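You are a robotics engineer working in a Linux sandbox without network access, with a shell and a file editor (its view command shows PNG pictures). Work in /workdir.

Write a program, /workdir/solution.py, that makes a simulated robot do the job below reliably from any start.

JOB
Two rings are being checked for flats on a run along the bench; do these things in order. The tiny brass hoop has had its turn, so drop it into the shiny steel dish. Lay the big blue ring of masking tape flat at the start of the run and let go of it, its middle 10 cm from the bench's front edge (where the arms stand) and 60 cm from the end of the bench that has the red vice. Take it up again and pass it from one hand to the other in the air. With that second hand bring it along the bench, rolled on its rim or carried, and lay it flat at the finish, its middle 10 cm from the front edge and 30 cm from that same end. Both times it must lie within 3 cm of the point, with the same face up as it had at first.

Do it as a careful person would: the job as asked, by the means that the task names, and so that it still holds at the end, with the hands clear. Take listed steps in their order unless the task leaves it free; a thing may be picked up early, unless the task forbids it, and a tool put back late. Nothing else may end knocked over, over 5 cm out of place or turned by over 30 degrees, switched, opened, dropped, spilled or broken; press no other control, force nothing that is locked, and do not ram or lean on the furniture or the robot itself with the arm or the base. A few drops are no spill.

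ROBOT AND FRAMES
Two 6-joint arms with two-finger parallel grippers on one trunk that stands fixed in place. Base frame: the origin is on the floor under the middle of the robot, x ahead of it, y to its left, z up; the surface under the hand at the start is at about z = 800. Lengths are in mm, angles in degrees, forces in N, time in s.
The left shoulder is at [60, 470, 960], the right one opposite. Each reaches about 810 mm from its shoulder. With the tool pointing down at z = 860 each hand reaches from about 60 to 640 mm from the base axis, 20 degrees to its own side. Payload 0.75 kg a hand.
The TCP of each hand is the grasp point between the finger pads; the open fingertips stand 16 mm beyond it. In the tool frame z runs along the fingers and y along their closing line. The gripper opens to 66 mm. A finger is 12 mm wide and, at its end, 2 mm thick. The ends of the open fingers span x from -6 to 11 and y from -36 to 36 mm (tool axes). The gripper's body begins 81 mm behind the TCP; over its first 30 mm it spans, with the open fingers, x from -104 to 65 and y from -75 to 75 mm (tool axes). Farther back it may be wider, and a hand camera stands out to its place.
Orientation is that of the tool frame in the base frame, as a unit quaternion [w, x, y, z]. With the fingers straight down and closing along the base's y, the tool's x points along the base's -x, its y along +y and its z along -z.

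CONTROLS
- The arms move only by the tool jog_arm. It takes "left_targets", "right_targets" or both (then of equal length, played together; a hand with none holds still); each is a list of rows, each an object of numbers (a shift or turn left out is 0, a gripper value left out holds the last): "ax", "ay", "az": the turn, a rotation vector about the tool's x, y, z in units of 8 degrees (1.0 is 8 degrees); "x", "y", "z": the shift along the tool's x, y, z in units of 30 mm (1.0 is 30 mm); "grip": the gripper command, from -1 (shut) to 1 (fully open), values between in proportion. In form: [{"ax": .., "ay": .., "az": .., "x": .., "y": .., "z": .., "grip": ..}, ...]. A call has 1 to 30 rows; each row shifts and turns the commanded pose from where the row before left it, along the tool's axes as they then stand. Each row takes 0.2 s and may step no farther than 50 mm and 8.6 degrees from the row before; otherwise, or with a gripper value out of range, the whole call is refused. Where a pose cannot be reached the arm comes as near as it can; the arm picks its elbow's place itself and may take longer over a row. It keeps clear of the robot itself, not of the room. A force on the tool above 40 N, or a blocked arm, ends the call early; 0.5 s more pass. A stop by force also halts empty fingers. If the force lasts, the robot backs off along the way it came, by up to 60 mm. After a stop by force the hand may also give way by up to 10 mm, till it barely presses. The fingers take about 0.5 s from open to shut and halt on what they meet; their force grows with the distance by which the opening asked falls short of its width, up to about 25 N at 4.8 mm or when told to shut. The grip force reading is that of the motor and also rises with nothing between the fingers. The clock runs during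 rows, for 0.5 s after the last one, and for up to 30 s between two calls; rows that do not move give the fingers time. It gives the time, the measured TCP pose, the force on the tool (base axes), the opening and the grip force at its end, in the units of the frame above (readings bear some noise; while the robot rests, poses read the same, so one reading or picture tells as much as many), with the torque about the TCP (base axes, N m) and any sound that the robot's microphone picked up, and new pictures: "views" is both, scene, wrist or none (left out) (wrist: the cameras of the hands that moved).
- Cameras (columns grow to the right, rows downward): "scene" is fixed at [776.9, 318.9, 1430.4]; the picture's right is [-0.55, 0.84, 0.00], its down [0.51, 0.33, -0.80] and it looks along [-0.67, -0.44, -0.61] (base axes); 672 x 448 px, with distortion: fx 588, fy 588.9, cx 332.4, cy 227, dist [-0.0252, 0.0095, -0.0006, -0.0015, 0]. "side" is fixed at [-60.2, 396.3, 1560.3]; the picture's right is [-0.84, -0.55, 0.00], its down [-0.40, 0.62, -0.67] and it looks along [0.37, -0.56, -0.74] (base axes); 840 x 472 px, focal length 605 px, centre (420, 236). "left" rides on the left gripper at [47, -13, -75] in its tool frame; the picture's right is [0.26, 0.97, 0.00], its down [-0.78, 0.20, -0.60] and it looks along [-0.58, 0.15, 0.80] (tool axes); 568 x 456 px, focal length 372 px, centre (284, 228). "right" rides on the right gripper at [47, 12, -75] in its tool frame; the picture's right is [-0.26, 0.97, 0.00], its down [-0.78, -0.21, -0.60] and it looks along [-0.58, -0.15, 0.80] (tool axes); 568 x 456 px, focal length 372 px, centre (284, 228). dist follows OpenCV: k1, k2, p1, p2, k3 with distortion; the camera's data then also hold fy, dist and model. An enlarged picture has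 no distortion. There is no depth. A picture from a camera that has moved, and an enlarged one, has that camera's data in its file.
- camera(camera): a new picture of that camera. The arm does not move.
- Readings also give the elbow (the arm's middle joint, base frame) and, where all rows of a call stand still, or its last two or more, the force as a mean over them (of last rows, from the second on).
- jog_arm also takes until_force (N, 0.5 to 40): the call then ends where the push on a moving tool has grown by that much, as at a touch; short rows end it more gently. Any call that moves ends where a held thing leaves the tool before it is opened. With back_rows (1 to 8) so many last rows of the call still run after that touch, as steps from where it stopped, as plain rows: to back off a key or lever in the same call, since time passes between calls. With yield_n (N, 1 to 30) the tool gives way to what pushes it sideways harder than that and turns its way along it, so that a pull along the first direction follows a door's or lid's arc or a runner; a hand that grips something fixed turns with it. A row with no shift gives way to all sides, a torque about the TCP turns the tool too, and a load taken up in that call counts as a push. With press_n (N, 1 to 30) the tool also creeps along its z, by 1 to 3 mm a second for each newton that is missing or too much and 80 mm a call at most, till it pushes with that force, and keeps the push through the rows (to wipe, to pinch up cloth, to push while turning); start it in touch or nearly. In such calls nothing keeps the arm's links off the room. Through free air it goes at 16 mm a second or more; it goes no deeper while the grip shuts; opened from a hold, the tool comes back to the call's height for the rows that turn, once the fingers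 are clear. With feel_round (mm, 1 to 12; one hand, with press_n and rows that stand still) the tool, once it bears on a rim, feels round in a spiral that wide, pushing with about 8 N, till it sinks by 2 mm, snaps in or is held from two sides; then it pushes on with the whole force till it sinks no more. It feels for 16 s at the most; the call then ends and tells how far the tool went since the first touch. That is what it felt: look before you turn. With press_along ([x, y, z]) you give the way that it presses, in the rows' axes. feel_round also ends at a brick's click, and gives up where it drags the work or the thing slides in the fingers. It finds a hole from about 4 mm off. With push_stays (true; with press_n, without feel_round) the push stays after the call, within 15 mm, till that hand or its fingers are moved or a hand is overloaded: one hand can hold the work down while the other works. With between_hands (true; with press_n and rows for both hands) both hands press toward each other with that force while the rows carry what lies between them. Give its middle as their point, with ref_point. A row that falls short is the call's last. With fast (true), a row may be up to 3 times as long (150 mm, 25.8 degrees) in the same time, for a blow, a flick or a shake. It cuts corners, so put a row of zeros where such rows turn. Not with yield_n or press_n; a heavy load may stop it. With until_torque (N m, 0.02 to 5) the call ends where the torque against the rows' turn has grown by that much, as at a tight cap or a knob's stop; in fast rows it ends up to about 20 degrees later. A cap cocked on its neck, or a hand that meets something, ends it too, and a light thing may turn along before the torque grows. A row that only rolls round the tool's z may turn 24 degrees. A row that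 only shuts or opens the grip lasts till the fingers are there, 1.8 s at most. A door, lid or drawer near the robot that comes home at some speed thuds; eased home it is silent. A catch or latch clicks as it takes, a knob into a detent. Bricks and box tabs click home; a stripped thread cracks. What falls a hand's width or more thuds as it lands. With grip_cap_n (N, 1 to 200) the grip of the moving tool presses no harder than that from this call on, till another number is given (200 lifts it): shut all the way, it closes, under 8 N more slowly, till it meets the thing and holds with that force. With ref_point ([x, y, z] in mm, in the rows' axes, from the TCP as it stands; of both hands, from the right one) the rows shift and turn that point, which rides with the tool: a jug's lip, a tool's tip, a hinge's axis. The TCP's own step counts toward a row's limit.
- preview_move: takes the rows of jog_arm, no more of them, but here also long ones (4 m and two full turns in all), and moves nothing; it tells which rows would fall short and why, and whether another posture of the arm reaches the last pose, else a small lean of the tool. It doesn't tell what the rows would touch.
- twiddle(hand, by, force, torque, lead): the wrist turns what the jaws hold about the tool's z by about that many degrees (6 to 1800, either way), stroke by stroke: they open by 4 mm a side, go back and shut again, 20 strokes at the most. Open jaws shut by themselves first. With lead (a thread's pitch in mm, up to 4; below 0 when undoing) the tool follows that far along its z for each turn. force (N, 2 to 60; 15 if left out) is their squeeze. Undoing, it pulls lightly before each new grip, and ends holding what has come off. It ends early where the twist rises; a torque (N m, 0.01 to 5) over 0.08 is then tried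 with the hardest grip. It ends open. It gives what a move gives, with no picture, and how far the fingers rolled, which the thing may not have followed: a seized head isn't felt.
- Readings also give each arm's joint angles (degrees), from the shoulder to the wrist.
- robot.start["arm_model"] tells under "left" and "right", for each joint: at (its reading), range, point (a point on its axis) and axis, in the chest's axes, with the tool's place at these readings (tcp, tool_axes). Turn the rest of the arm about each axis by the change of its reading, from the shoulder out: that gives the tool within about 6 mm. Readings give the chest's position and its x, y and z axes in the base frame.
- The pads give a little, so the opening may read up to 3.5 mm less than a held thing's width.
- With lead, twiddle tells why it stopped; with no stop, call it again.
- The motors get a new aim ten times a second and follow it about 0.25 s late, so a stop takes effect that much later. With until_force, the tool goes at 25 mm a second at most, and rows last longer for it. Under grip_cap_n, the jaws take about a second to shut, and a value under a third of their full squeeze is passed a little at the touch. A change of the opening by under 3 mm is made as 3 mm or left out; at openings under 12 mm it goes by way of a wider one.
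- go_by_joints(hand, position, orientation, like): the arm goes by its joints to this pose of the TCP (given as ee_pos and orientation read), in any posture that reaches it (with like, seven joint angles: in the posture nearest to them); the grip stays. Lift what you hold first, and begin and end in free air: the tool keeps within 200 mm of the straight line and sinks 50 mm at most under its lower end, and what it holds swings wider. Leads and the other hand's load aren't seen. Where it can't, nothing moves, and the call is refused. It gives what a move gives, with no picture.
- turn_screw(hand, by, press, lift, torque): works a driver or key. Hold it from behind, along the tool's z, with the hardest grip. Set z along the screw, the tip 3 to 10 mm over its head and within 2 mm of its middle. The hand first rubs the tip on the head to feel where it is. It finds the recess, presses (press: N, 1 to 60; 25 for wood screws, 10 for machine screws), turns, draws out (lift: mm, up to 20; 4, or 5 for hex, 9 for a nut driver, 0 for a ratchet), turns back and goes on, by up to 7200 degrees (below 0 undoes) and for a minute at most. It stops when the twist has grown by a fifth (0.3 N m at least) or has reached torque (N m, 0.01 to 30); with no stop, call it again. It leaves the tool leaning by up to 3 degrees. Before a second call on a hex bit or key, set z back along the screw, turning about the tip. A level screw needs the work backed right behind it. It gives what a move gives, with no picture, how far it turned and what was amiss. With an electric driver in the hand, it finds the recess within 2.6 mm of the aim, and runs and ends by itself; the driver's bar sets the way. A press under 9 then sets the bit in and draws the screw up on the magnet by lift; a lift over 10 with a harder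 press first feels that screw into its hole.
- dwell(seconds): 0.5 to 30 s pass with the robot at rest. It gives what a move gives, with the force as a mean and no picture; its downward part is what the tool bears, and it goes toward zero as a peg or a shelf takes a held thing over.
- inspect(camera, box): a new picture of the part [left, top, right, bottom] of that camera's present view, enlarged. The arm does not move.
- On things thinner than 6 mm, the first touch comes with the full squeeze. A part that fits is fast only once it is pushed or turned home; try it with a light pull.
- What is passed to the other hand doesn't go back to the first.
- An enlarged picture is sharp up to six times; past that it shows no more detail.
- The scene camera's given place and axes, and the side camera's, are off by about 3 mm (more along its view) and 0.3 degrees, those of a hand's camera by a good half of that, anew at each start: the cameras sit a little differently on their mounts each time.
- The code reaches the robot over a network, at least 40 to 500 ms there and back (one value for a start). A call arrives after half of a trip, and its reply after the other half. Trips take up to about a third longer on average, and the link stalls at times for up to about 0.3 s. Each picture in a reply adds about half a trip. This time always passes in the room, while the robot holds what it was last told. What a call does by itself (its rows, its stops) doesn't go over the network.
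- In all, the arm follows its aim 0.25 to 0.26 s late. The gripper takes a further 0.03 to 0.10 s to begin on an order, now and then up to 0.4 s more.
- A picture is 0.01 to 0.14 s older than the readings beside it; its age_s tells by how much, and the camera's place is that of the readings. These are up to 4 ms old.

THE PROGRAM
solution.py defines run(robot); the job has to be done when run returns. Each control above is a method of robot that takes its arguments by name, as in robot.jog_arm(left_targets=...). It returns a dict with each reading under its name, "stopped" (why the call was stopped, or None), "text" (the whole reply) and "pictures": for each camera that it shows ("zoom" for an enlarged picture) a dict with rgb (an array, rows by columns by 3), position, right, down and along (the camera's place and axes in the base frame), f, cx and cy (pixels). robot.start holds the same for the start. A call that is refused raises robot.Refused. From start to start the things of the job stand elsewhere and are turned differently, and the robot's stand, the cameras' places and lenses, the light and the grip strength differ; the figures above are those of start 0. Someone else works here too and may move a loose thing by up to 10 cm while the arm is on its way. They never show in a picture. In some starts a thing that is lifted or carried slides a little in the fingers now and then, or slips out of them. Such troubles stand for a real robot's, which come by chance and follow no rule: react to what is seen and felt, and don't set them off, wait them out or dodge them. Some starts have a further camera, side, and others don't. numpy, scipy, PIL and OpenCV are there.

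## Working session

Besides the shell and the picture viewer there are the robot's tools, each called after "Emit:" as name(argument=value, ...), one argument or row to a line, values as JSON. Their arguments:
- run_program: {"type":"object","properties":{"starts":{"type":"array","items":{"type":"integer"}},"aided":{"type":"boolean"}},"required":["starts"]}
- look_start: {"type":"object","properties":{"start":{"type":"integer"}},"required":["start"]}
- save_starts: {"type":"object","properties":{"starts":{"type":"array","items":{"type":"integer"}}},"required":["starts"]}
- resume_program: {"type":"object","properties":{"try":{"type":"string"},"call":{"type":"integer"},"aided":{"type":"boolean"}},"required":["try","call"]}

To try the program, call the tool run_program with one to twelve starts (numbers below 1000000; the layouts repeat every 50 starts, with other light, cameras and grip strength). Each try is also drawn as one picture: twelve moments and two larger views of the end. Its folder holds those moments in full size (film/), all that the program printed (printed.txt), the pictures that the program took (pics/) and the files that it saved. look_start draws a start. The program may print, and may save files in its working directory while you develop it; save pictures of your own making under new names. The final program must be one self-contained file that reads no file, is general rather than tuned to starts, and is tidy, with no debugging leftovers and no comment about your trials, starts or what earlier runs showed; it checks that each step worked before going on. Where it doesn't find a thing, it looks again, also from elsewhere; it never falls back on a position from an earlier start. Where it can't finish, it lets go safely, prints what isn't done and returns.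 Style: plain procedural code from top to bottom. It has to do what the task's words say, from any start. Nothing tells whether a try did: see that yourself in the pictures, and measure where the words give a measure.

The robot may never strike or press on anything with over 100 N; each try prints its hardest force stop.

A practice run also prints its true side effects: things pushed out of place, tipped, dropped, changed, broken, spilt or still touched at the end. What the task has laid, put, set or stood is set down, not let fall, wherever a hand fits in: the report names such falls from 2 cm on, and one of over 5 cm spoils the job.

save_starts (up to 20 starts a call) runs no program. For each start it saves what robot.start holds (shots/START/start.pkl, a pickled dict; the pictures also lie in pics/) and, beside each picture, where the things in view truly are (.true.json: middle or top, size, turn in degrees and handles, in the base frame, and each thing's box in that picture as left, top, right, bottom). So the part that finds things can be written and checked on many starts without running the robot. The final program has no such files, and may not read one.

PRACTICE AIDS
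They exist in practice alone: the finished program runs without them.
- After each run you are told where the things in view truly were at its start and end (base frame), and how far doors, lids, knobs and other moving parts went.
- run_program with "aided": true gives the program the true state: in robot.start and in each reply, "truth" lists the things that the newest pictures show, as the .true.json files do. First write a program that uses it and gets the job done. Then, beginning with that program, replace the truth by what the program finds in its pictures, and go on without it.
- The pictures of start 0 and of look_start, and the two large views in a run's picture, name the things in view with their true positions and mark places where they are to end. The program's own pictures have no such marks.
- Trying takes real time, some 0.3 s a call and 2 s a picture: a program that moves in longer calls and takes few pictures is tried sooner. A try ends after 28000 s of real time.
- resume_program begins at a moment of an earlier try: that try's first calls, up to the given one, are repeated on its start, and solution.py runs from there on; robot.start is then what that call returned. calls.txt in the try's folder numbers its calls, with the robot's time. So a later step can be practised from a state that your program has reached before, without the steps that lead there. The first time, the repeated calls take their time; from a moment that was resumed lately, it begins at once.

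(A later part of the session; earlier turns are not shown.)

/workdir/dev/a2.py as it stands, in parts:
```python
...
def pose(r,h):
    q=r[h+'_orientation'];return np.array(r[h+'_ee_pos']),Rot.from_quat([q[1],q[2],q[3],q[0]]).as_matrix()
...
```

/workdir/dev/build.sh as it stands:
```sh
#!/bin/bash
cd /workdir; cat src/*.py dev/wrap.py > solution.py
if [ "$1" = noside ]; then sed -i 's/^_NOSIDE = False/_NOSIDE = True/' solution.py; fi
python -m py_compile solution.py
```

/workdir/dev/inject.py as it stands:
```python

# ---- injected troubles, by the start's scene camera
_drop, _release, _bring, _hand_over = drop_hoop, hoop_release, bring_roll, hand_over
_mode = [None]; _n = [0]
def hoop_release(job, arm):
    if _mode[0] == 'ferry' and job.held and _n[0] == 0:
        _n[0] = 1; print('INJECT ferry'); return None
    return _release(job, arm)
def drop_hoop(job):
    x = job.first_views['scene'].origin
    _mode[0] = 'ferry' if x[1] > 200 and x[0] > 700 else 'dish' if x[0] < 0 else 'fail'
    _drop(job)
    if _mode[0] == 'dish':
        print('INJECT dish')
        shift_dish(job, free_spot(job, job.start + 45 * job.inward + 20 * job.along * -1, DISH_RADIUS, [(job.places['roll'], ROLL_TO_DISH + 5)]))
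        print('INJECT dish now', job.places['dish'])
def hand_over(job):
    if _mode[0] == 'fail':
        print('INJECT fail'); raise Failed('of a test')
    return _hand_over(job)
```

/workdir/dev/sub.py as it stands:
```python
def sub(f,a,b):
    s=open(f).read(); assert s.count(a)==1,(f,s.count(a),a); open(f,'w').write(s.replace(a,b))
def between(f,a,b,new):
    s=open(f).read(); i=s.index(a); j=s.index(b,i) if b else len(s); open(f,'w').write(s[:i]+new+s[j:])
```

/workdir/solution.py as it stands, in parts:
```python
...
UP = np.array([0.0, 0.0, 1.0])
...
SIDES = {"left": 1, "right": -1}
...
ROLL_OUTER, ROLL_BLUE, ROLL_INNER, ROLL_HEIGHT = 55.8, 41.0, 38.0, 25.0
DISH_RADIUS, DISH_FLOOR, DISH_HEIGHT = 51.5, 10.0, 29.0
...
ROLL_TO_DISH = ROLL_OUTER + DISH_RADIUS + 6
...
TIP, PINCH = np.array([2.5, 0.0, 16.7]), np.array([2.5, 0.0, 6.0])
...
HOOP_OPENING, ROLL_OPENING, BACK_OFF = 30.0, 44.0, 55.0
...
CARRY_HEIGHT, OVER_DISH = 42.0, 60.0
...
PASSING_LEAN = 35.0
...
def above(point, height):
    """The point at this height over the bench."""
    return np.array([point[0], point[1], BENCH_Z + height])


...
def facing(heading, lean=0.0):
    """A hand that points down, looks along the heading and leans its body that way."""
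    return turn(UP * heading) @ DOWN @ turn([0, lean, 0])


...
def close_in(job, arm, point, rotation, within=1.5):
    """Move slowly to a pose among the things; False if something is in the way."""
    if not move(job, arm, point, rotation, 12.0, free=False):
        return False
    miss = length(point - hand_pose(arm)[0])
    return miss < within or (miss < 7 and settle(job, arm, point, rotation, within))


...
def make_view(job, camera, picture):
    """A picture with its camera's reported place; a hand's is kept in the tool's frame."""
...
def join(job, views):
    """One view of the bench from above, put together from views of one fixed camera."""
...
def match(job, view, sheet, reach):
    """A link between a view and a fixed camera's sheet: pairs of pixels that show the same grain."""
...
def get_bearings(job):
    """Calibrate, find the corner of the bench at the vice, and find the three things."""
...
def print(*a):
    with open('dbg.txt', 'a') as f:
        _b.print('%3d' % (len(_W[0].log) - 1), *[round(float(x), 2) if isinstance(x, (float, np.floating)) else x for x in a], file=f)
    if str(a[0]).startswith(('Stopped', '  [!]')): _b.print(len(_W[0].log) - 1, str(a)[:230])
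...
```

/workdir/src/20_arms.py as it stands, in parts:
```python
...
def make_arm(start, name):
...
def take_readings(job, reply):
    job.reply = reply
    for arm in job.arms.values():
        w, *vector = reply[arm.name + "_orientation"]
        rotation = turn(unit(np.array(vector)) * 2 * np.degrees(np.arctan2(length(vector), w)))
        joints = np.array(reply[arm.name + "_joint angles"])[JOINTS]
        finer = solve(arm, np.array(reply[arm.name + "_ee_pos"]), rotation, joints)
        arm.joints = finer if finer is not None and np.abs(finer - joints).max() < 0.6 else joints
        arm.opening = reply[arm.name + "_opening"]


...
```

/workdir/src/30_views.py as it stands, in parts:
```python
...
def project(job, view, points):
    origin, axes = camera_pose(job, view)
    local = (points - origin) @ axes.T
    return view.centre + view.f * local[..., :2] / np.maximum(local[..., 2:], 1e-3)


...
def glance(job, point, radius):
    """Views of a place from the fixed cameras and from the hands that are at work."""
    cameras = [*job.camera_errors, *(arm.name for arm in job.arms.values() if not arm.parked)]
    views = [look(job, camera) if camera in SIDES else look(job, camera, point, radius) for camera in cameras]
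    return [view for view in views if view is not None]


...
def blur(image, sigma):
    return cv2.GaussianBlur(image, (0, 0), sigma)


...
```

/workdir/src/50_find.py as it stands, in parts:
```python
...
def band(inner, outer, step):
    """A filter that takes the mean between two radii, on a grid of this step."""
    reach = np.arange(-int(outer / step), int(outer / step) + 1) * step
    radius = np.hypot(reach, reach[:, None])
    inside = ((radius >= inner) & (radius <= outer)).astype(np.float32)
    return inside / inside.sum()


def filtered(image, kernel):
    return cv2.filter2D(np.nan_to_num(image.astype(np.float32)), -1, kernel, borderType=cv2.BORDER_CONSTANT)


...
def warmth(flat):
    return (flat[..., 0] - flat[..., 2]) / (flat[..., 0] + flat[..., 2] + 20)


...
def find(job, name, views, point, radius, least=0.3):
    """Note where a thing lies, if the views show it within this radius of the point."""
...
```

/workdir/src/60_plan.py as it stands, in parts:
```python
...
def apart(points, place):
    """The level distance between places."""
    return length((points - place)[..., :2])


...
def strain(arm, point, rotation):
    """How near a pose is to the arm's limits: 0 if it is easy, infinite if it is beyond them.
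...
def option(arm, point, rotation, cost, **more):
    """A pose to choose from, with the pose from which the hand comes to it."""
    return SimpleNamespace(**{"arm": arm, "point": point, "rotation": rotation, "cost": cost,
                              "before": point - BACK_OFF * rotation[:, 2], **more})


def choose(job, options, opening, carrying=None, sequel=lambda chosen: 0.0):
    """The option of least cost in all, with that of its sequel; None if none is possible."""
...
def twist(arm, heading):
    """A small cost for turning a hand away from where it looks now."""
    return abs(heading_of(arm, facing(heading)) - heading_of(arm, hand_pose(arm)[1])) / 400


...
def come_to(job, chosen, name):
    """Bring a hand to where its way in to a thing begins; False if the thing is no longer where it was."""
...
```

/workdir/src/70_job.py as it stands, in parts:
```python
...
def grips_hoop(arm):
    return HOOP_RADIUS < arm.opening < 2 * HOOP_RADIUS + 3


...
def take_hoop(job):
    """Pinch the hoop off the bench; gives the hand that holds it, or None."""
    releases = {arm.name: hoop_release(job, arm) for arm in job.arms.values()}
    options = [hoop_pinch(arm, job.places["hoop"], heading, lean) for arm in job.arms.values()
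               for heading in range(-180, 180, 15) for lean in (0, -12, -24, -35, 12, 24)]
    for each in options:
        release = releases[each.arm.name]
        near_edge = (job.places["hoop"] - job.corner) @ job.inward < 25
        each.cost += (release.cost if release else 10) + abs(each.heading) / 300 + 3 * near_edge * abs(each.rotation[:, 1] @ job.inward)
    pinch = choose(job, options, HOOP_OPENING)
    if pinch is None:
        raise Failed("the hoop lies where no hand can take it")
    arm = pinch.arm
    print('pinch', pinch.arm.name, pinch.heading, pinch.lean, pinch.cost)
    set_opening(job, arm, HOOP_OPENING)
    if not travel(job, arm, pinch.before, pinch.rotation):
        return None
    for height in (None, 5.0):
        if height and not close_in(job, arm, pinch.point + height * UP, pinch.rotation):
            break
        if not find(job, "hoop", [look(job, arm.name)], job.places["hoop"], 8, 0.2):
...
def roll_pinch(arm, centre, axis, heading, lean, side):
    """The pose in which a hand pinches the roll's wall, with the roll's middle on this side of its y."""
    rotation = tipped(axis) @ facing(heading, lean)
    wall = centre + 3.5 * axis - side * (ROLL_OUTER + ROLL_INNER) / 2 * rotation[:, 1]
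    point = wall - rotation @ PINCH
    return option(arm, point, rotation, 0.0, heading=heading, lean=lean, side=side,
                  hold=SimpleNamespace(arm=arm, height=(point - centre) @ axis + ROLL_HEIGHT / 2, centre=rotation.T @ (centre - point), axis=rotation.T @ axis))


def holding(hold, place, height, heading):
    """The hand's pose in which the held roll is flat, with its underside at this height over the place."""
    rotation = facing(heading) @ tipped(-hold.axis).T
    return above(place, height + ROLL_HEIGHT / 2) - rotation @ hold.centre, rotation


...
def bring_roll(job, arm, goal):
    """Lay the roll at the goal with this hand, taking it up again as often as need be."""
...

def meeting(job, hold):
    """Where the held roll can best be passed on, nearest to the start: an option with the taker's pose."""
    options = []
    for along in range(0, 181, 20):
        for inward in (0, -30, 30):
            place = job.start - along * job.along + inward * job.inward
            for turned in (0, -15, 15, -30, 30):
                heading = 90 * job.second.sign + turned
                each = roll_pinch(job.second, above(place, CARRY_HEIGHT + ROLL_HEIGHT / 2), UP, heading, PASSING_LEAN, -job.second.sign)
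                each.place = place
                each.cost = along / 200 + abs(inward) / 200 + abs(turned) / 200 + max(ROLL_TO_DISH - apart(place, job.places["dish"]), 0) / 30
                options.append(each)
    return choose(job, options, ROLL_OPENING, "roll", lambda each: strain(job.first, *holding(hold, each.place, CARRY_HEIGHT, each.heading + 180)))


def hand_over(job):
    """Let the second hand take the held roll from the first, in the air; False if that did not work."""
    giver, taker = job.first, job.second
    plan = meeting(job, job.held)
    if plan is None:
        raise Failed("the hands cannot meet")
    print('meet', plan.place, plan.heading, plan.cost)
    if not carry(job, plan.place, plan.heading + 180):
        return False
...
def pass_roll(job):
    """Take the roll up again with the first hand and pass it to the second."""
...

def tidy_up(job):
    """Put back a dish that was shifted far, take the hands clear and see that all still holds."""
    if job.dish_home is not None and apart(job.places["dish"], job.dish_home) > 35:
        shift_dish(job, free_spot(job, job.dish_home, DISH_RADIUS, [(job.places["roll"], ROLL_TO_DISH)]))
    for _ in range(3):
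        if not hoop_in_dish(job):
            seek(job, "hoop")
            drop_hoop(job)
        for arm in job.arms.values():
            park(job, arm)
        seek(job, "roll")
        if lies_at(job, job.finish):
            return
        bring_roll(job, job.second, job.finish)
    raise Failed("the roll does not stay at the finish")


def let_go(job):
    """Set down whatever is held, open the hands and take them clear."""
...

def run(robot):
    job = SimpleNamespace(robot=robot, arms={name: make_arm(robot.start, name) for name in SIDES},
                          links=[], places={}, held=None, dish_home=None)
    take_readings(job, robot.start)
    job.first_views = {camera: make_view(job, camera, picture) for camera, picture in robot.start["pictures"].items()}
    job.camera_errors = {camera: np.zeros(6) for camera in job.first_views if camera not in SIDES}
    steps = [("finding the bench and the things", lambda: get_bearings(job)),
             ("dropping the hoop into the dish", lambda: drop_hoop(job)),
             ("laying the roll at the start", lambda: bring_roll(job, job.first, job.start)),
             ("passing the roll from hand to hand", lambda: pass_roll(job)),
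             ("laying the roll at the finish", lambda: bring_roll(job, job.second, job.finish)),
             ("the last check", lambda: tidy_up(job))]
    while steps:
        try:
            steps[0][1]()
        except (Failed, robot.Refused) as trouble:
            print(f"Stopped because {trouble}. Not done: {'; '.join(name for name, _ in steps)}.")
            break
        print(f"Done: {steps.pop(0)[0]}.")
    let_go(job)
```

Emit:
run_program(
  starts=[50,52,61],
  aided=true,
)

```text
start 50: the program ran to its end; ended at 444 s after 259 calls; force stops 0; side effects: parts dish was pushed out of place; picture: runs/013_start50/film.png
truly, at the start (base frame, mm): mast hoop middle [294.0, 81.0, 801.0], turned -140.0 degrees; parts dish top [388.0, -31.0, 810.0], turned 2.0 degrees; masking tape middle [380.0, -211.0, 812.0], turned 95.0 degrees; bench front strip top [320.0, -500.0, 800.0], turned -90.0 degrees; steel parts dish middle [388.0, -31.0, 815.0], turned 2.0 degrees; vice knob middle [496.0, 290.0, 830.0], turned to 0.0 degrees (shut 0.0, open 2160.0); vice jaw middle [563.0, 290.0, 844.0], slid to 0.0 (shut 0.0, open 18.0); pencil middle [625.0, -50.0, 804.0], turned -86.0 degrees; marker cap middle [555.0, -274.0, 807.0], turned 156.0 degrees; glue tube cap middle [536.0, -329.0, 810.0], turned -141.0 degrees; steel rule middle [561.0, -280.0, 803.0], turned 151.0 degrees; pin vice middle [521.0, -359.0, 810.0], turned -22.0 degrees; glue tube middle [548.0, -344.0, 807.0], turned -141.0 degrees; flat marker middle [607.0, -297.0, 807.0], turned 156.0 degrees; lime strip middle [606.0, -318.0, 804.0], turned 151.0 degrees; paper scrap middle [595.0, -352.0, 804.0], its own corners [[570.0, -340.0, 803.0], [574.0, -387.0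, 803.0], [634.0, -362.0, 804.0], [614.0, -331.0, 806.0]], 100% lying open
truly, at the end (base frame, mm): mast hoop middle [323.0, -100.0, 811.0], turned 150.0 degrees; parts dish top [325.0, -108.0, 810.0], turned -9.0 degrees; masking tape middle [292.0, 145.0, 812.0], turned 60.0 degrees; bench front strip top [320.0, -500.0, 800.0], turned -90.0 degrees
truly, parts that move: vice knob turns from 0 (shut) to 2160 (open) degrees: 0 at the start, 0 to 0 on the way, 0 at the end; vice jaw slides from 0 (shut) to 18 (open) mm: 0 at the start, 0 to 0 on the way, 0 at the end; sanding disc turns from 0 (shut) to 360 (open) degrees: 0 at the start, 0 to 0 on the way, 0 at the end
cpu 36 s

start 52: the program ran to its end; ended at 398 s after 232 calls; force stops 0; side effects: none; picture: runs/013_start52/film.png
truly, at the start (base frame, mm): mast hoop middle [236.0, -52.0, 801.0], turned 90.0 degrees; parts dish top [444.0, -9.0, 810.0], turned -170.0 degrees; masking tape middle [397.0, -266.0, 812.0], turned 3.0 degrees; bench front strip top [320.0, -500.0, 800.0], turned -90.0 degrees; steel parts dish middle [444.0, -9.0, 815.0], turned -170.0 degrees; pin vice middle [521.0, -359.0, 810.0], turned -22.0 degrees; glue tube cap middle [536.0, -329.0, 810.0], turned -141.0 degrees; glue tube middle [548.0, -344.0, 807.0], turned -141.0 degrees; marker cap middle [555.0, -273.0, 807.0], turned 156.0 degrees; steel rule middle [561.0, -280.0, 803.0], turned 151.0 degrees; wood chip middle [536.0, -423.0, 804.0], turned -159.0 degrees; black bottle cap middle [589.0, -375.0, 807.0], turned -90.0 degrees; paper scrap middle [595.0, -352.0, 804.0], its own corners [[570.0, -340.0, 803.0], [574.0, -387.0, 803.0], [634.0, -362.0, 804.0], [615.0, -331.0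, 806.0]], 100% lying open; nail file middle [582.0, -401.0, 805.0], turned -12.0 degrees; lime strip middle [606.0, -318.0, 804.0], turned 151.0 degrees; flat marker middle [607.0, -297.0, 807.0], turned 156.0 degrees
truly, at the end (base frame, mm): mast hoop middle [455.0, -7.0, 811.0], turned 164.0 degrees; parts dish top [444.0, -9.0, 810.0], turned -170.0 degrees; masking tape middle [294.0, 148.0, 812.0], turned -21.0 degrees; bench front strip top [320.0, -500.0, 800.0], turned -90.0 degrees
truly, parts that move: vice knob turns from 0 (shut) to 2160 (open) degrees: 0 at the start, 0 to 0 on the way, 0 at the end; vice jaw slides from 0 (shut) to 18 (open) mm: 0 at the start, 0 to 0 on the way, 0 at the end; sanding disc turns from 0 (shut) to 360 (open) degrees: 0 at the start, 0 to 0 on the way, 0 at the end
cpu 33 s

start 61: the program ran to its end; ended at 267 s after 135 calls; force stops 0; side effects: none; picture: runs/013_start61/film.png
truly, at the start (base frame, mm): mast hoop middle [310.0, -84.0, 801.0], turned -72.0 degrees; parts dish top [486.0, -12.0, 810.0], turned 25.0 degrees; masking tape middle [489.0, -214.0, 812.0], turned -1.0 degrees; bench front strip top [420.0, -500.0, 800.0], turned -90.0 degrees; steel parts dish middle [486.0, -12.0, 815.0], turned 25.0 degrees; pin vice middle [621.0, -359.0, 810.0], turned -22.0 degrees; marker cap middle [655.0, -273.0, 807.0], turned 156.0 degrees; glue tube cap middle [636.0, -329.0, 810.0], turned -141.0 degrees; steel rule middle [661.0, -280.0, 803.0], turned 151.0 degrees; glue tube middle [648.0, -344.0, 807.0], turned -141.0 degrees; vice knob middle [596.0, 290.0, 830.0], turned to 0.0 degrees (shut 0.0, open 2160.0); flat marker middle [707.0, -297.0, 807.0], turned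 156.0 degrees; lime strip middle [706.0, -318.0, 804.0], turned 151.0 degrees; vice jaw middle [663.0, 290.0, 844.0], slid to 0.0 (shut 0.0, open 18.0); paper scrap middle [695.0, -352.0, 804.0], its own corners [[670.0, -340.0, 803.0], [674.0, -387.0, 803.0], [734.0, -362.0, 804.0], [715.0, -331.0, 806.0]], 100% lying open; black bottle cap middle [689.0, -375.0, 807.0], turned -90.0 degrees
truly, at the end (base frame, mm): mast hoop middle [483.0, -14.0, 811.0], turned -23.0 degrees; parts dish top [486.0, -12.0, 810.0], turned 25.0 degrees; masking tape middle [393.0, -150.0, 812.0], turned -1.0 degrees; bench front strip top [420.0, -500.0, 800.0], turned -90.0 degrees
truly, parts that move: vice knob turns from 0 (shut) to 2160 (open) degrees: 0 at the start, 0 to 0 on the way, 0 at the end; vice jaw slides from 0 (shut) to 18 (open) mm: 0 at the start, 0 to 0 on the way, 0 at the end; sanding disc turns from 0 (shut) to 360 (open) degrees: 0 at the start, 0 to 0 on the way, 0 at the end
128 ('Stopped because of a test. Not done: passing the roll from hand to hand; laying the roll at the finish; the last check.',)
cpu 36 s
```

```bash
cd /workdir && for s in 50 52 61; do echo == $s; grep -E 'INJECT|find dish|Done|Stopped|\[!\]|pinch|lies|way high|lay |find hoop' runs/013_start$s/dbg.txt | cut -c1-110 | awk '{$1=$1};1' | tr '\n' ';' ; echo; done
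```

```text
== 50
39 find dish 3.29 [386.4 -28.9 800. ];39 find hoop 2.13 [292.7 83.2 800. ];39 Done: finding the bench and the things.;39 pinch left 0 0 1.11;43 find hoop 0.61 [292.4 83.3 800. ];47 find hoop 0.0 [272.4 63.3 800. ];51 find hoop 0.71 [251.5 113.3 800. ];51 pinch left 0 0 1.11;54 find hoop 0.62 [251. 114.4 800. ];58 find hoop 0.61 [250.7 114.5 800. ];66 find dish 0.92 [387. -28.7 800. ];74 find dish 1.35 [387.4 -28.9 800. ];74 find hoop in dish 1.12 [383.2 -22.1 800. ];74 INJECT dish;83 find dish 1.18 [387.4 -28.2 800. ];95 find dish 1.37 [ 325.3 -104.9 800. ];95 INJECT dish now [ 325.3 -104.9 800. ];95 Done: dropping the hoop into the dish.;102 find dish 1.09 [ 326.2 -105.4 800. ];114 find dish 1.41 [366.9 -65.9 800. ];133 find dish 1.43 [366.9 -66. 800. ];133 lay [ 289.7 -150.7 800. ] 15.28 0.0;140 find dish 0.83 [367.1 -65.3 800. ];151 lies 1.86 [0. 0. 1.];151 Done: laying the roll at the start.;195 Done: passing the roll from hand to hand.;198 find dish 0.91 [367.1 -65.3 800. ];198 lay [289.6 149.3 800. ] 59.57 0.25;214 find dish 1.44 [366.9 -66. 800. ];226 lies 2.84 [0. 0. 1.];226 Done: laying the roll at the finish.;234 find dish 1.07 [367.3 -65.7 800. ];248 find dish 1.47 [ 324.7 -105.5 800. ];254 find dish 1.39 [ 322.9 -105.6 800. ];254 find hoop in dish 1.02 [322.4 -98. 800. ];258 lies 2.93 [0. 0. 1.];258 Done: the last check.;
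== 52
38 find dish 4.3 [445.5 -10.2 800. ];38 find hoop 1.82 [238.3 -53.7 800. ];38 Done: finding the bench and the things.;38 pinch right 0 0 1.17;45 find hoop 0.61 [237.3 -52.6 800. ];48 find hoop 0.56 [236.5 -52.9 800. ];51 INJECT ferry;65 find dish 1.62 [446.6 -10.7 800. ];65 find hoop in dish 0.0 [389.1 -68.2 800. ];69 find dish 1.51 [445.9 -10.4 800. ];69 find hoop in dish 0.0 [388.4 -67.9 800. ];76 find dish 1.78 [446.5 -10.4 800. ];76 find hoop in dish 0.0 [389. -67.9 800. ];79 find hoop 0.6 [234.8 0.3 800. ];79 pinch right 0 0 1.2;85 find hoop 0.6 [233.1 1.6 800. ];87 find hoop 0.53 [232.7 1.7 800. ];98 find dish 1.11 [446. -10.7 800. ];106 find dish 1.53 [446.1 -10.3 800. ];106 find hoop in dish 1.0 [456.5 -8.7 800. ];106 Done: dropping the hoop into the dish.;130 find dish 1.32 [445.6 -10.6 800. ];130 lay [ 292.3 -152.5 800. ] 15.21 0.0;137 find dish 1.2 [445.5 -10.2 800. ];147 lies 1.57 [0. 0. 1.];147 Done: laying the roll at the start.;195 Done: passing the roll from hand to hand.;198 find dish 1.21 [447.3 -10.2 800. ];198 lay [293.4 147.5 800. ] 75.02 0.18;206 find dish 1.32 [445.8 -10.7 800. ];221 lies 2.38 [0. 0. 1.];221 Done: laying the roll at the finish.;227 find dish 1.71 [446.3 -10.3 800. ];227 find hoop in dish 0.92 [456.8 -8.5 800. ];231 lies 2.71 [0. 0. 1.];231 Done: the last check.;
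== 61
39 find dish 4.62 [487.3 -8.9 800. ];39 find hoop 2.39 [311.9 -81.6 800. ];39 Done: finding the bench and the things.;39 pinch right 0 0 1.89;46 find hoop 0.57 [311. -80.4 800. ];53 find hoop 0.52 [310.8 -80.7 800. ];64 find dish 1.25 [487.7 -8.9 800. ];72 find dish 1.72 [487.8 -8.8 800. ];72 find hoop in dish 0.97 [484.7 -11. 800. ];72 Done: dropping the hoop into the dish.;92 find dish 1.41 [487.5 -9.1 800. ];92 lay [ 392.5 -149.7 800. ] 29.89 0.0;99 find dish 1.36 [487.5 -8.6 800. ];110 lies 1.7 [0. 0. 1.];110 Done: laying the roll at the start.;128 INJECT fail;128 Stopped because of a test. Not done: passing the roll from hand to hand; laying the roll at the finish; th;
```

```bash
cd /workdir && python - <<'E'
exec(open('dev/sub.py').read())
between('src/70_job.py','def run(robot):',None,'''def make_job(robot):
    """All that is known of the robot and the things; the steps fill it in."""
    job = SimpleNamespace(robot=robot, arms={name: make_arm(robot.start, name) for name in SIDES},
                          links=[], places={}, held=None, dish_home=None)
    take_readings(job, robot.start)
    job.first_views = {camera: make_view(job, camera, picture) for camera, picture in robot.start["pictures"].items()}
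    job.camera_errors = {camera: np.zeros(6) for camera in job.first_views if camera not in SIDES}
    return job


def tick_off(to_do):
    print(f"Done: {to_do.pop(0)}.")


def run(robot):
    job = make_job(robot)
    to_do = ["dropping the hoop into the dish", "laying the roll at the start", "passing the roll from hand to hand",
             "laying the roll at the finish", "the last check"]
    try:
        get_bearings(job)
        drop_hoop(job)
        tick_off(to_do)
        bring_roll(job, job.first, job.start)
        tick_off(to_do)
        pass_roll(job)
        tick_off(to_do)
        bring_roll(job, job.second, job.finish)
        tick_off(to_do)
        check_all(job)
        tick_off(to_do)
    except Exception as trouble:
        print(f"Stopped because {trouble}. Not done: {'; '.join(to_do)}.")
    let_go(job)
''')
sub('src/70_job.py','def tidy_up(job):','def check_all(job):')
sub('src/20_arms.py','    job.reply = reply\n','')
E
cat > dev/final.py <<'E'
import glob,re
text=''.join(open(f).read().strip('\n')+'\n\n\n' for f in sorted(glob.glob('/workdir/src/*.py'))).rstrip('\n')+'\n'
text=''.join(l for l in text.splitlines(True) if not re.match(r"\s*print\('",l))
open('/workdir/solution.py','w').write(text)
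compile(text,'solution.py','exec')
for i,l in enumerate(text.split('\n'),1):
    if len(l)>120: print(i,len(l),l)
print(text.count('\n'),'lines;',re.findall(r'print\(.{12}',text))
E
python dev/final.py; python -m pyflakes solution.py 2>&1 | head
```

```text
390 121     pixels = project(job, whole, np.array([above((x, y), 0) for x in range(190, 580, 20) for y in range(-380, 400, 20)]))
558 125     _, offset, normal = max((line for line in lines if line[1] - middle @ line[2] < innermost + 8), key=lambda line: line[0])
597 168         outline = (cv2.morphologyEx(blue, cv2.MORPH_GRADIENT, np.ones((3, 3))) > 0) & (cv2.dilate(blur(view.rgb[..., 0] - view.rgb[..., 2], 0.8), np.ones((5, 5))) > 25)
653 124     inside, outside = (filtered(lit * warmth(flat), part) / np.maximum(filtered(lit, part), 0.3) for part in (disc, around))
665 124     ring, inside, outside = (filtered(warmth(flat), band(inner, outer, step)) for inner, outer in ((5, 7), (0, 3), (9, 11)))
803 125                 options.append(option(arm, place, rotation, abs(turned) / 200 - lean / 100 + 0.3 * arm.parked, before=place))
947 136         each.cost += (release.cost if release else 10) + abs(each.heading) / 300 + 3 * near_edge * abs(each.rotation[:, 1] @ job.inward)
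986 122         if come_to(job, release, "dish") and grips_hoop(arm) and close_in(job, arm, release.point, release.rotation, 3.0):
1036 121         options = [option(arm, above(dish, DISH_FLOOR + 7) - facing(heading) @ TIP, facing(heading), twist(arm, heading))
1069 160                   hold=SimpleNamespace(arm=arm, height=(point - centre) @ axis + ROLL_HEIGHT / 2, centre=rotation.T @ (centre - point), axis=rotation.T @ axis))
1084 135         options.append(option(hold.arm, point, rotation, abs(swing) / 150, before=point + CARRY_HEIGHT * UP, heading=heading + turned))
1164 121     if there and find(job, "roll", glance(job, centre, 90), centre, 40, 0.15) and apart(job.places["roll"], centre) < 10:
1229 136                 each = roll_pinch(job.second, above(place, CARRY_HEIGHT + ROLL_HEIGHT / 2), UP, heading, PASSING_LEAN, -job.second.sign)
1231 142                 each.cost = along / 200 + abs(inward) / 200 + abs(turned) / 200 + max(ROLL_TO_DISH - apart(place, job.places["dish"]), 0) / 30
1233 147     return choose(job, options, ROLL_OPENING, "roll", lambda each: strain(job.first, *holding(hold, each.place, CARRY_HEIGHT, each.heading + 180)))
1250 123         pinch = roll_pinch(taker, here + now @ job.held.centre, now @ job.held.axis, plan.heading, PASSING_LEAN, plan.side)
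1355 lines; ['print(f"Done: {to_', 'print(f"Stopped be']
python3.13: No module named pyflakes
```

```bash
cd /workdir && python - <<'E'
exec(open('dev/sub.py').read())
sub('src/30_views.py','''    pixels = project(job, whole, np.array([above((x, y), 0) for x in range(190, 580, 20) for y in range(-380, 400, 20)]))
''','''    front = np.array([above((x, y), 0) for x in range(190, 580, 20) for y in range(-380, 400, 20)])
    pixels = project(job, whole, front)
''')
f='src/50_find.py'
sub(f,'''    _, offset, normal = max((line for line in lines if line[1] - middle @ line[2] < innermost + 8), key=lambda line: line[0])
''','''    lines = [(votes, offset, normal) for votes, offset, normal in lines if offset - middle @ normal < innermost + 8]
    _, offset, normal = max(lines, key=lambda line: line[0])
''')
sub(f,'''        outline = (cv2.morphologyEx(blue, cv2.MORPH_GRADIENT, np.ones((3, 3))) > 0) & (cv2.dilate(blur(view.rgb[..., 0] - view.rgb[..., 2], 0.8), np.ones((5, 5))) > 25)
''','''        beside_brown = cv2.dilate(blur(view.rgb[..., 0] - view.rgb[..., 2], 0.8), np.ones((5, 5))) > 25
        outline = (cv2.morphologyEx(blue, cv2.MORPH_GRADIENT, np.ones((3, 3))) > 0) & beside_brown
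''')
sub(f,'''    inside, outside = (filtered(lit * warmth(flat), part) / np.maximum(filtered(lit, part), 0.3) for part in (disc, around))
''','''    inside, outside = (filtered(lit * warmth(flat), part) / np.maximum(filtered(lit, part), 0.3)
                       for part in (disc, around))
''')
sub(f,'''    ring, inside, outside = (filtered(warmth(flat), band(inner, outer, step)) for inner, outer in ((5, 7), (0, 3), (9, 11)))
''','''    ring, inside, outside = (filtered(warmth(flat), band(*radii, step)) for radii in ((5, 7), (0, 3), (9, 11)))
''')
sub('src/60_plan.py','''                options.append(option(arm, place, rotation, abs(turned) / 200 - lean / 100 + 0.3 * arm.parked, before=place))
''','''                cost = abs(turned) / 200 - lean / 100 + 0.3 * arm.parked
                options.append(option(arm, place, rotation, cost, before=place))
''')
f='src/70_job.py'
sub(f,'''    for each in options:
        release = releases[each.arm.name]
        near_edge = (job.places["hoop"] - job.corner) @ job.inward < 25
        each.cost += (release.cost if release else 10) + abs(each.heading) / 300 + 3 * near_edge * abs(each.rotation[:, 1] @ job.inward)
''','''    near_edge = (job.places["hoop"] - job.corner) @ job.inward < 25
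    for each in options:
        release = releases[each.arm.name]
        each.cost += (release.cost if release else 10) + abs(each.heading) / 300
        each.cost += 3 * near_edge * abs(each.rotation[:, 1] @ job.inward)
''')
sub(f,'''        if come_to(job, release, "dish") and grips_hoop(arm) and close_in(job, arm, release.point, release.rotation, 3.0):
''','''        ready = come_to(job, release, "dish") and grips_hoop(arm)
        if ready and close_in(job, arm, release.point, release.rotation, 3.0):
''')
sub(f,'''        options = [option(arm, above(dish, DISH_FLOOR + 7) - facing(heading) @ TIP, facing(heading), twist(arm, heading))
''','''        inside = above(dish, DISH_FLOOR + 7)
        options = [option(arm, inside - facing(heading) @ TIP, facing(heading), twist(arm, heading))
''')
sub(f,'''    return option(arm, point, rotation, 0.0, heading=heading, lean=lean, side=side,
                  hold=SimpleNamespace(arm=arm, height=(point - centre) @ axis + ROLL_HEIGHT / 2, centre=rotation.T @ (centre - point), axis=rotation.T @ axis))
''','''    hold = SimpleNamespace(arm=arm, height=(point - centre) @ axis + ROLL_HEIGHT / 2,
                           centre=rotation.T @ (centre - point), axis=rotation.T @ axis)
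    return option(arm, point, rotation, 0.0, heading=heading, lean=lean, side=side, hold=hold)
''')
sub(f,'''        options.append(option(hold.arm, point, rotation, abs(swing) / 150, before=point + CARRY_HEIGHT * UP, heading=heading + turned))
''','''        options.append(option(hold.arm, point, rotation, abs(swing) / 150,
                              before=point + CARRY_HEIGHT * UP, heading=heading + turned))
''')
sub(f,'''    if there and find(job, "roll", glance(job, centre, 90), centre, 40, 0.15) and apart(job.places["roll"], centre) < 10:
''','''    seen = there and find(job, "roll", glance(job, centre, 90), centre, 40, 0.15)
    if seen and apart(job.places["roll"], centre) < 10:
''')
between(f,'def meeting(job, hold):','def hand_over','''def meeting(job, hold):
    """Where the held roll can best be passed on, nearest to the start: an option with the taker's pose."""
    def sequel(plan):
        return strain(job.first, *holding(hold, plan.place, CARRY_HEIGHT, plan.heading + 180))

    taker, options = job.second, []
    for along in range(0, 181, 20):
        for inward in (0, -30, 30):
            place = job.start - along * job.along + inward * job.inward
            centre = above(place, CARRY_HEIGHT + ROLL_HEIGHT / 2)
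            over_dish = max(ROLL_TO_DISH - apart(place, job.places["dish"]), 0)
            for turned in (0, -15, 15, -30, 30):
                each = roll_pinch(taker, centre, UP, 90 * taker.sign + turned, PASSING_LEAN, -taker.sign)
                each.place, each.cost = place, (along + abs(inward) + abs(turned)) / 200 + over_dish / 30
                options.append(each)
    return choose(job, options, ROLL_OPENING, "roll", sequel)


''')
sub(f,'''        pinch = roll_pinch(taker, here + now @ job.held.centre, now @ job.held.axis, plan.heading, PASSING_LEAN, plan.side)
''','''        centre, axis = here + now @ job.held.centre, now @ job.held.axis
        pinch = roll_pinch(taker, centre, axis, plan.heading, PASSING_LEAN, plan.side)
''')
E
python dev/final.py; dev/build.sh; python - <<'E'
import re
s=open('/workdir/solution.py').read()
names=re.findall(r'^def (\w+)',s,re.M)+[n for l in re.findall(r'^([A-Z_, ]+) =',s,re.M) for n in l.replace(' ','').split(',')]
print([n for n in names if len(re.findall(r'\b'+n+r'\b',s))<2])
E
```

```text
1370 lines; ['print(f"Done: {to_', 'print(f"Stopped be']
['colours_at']
```

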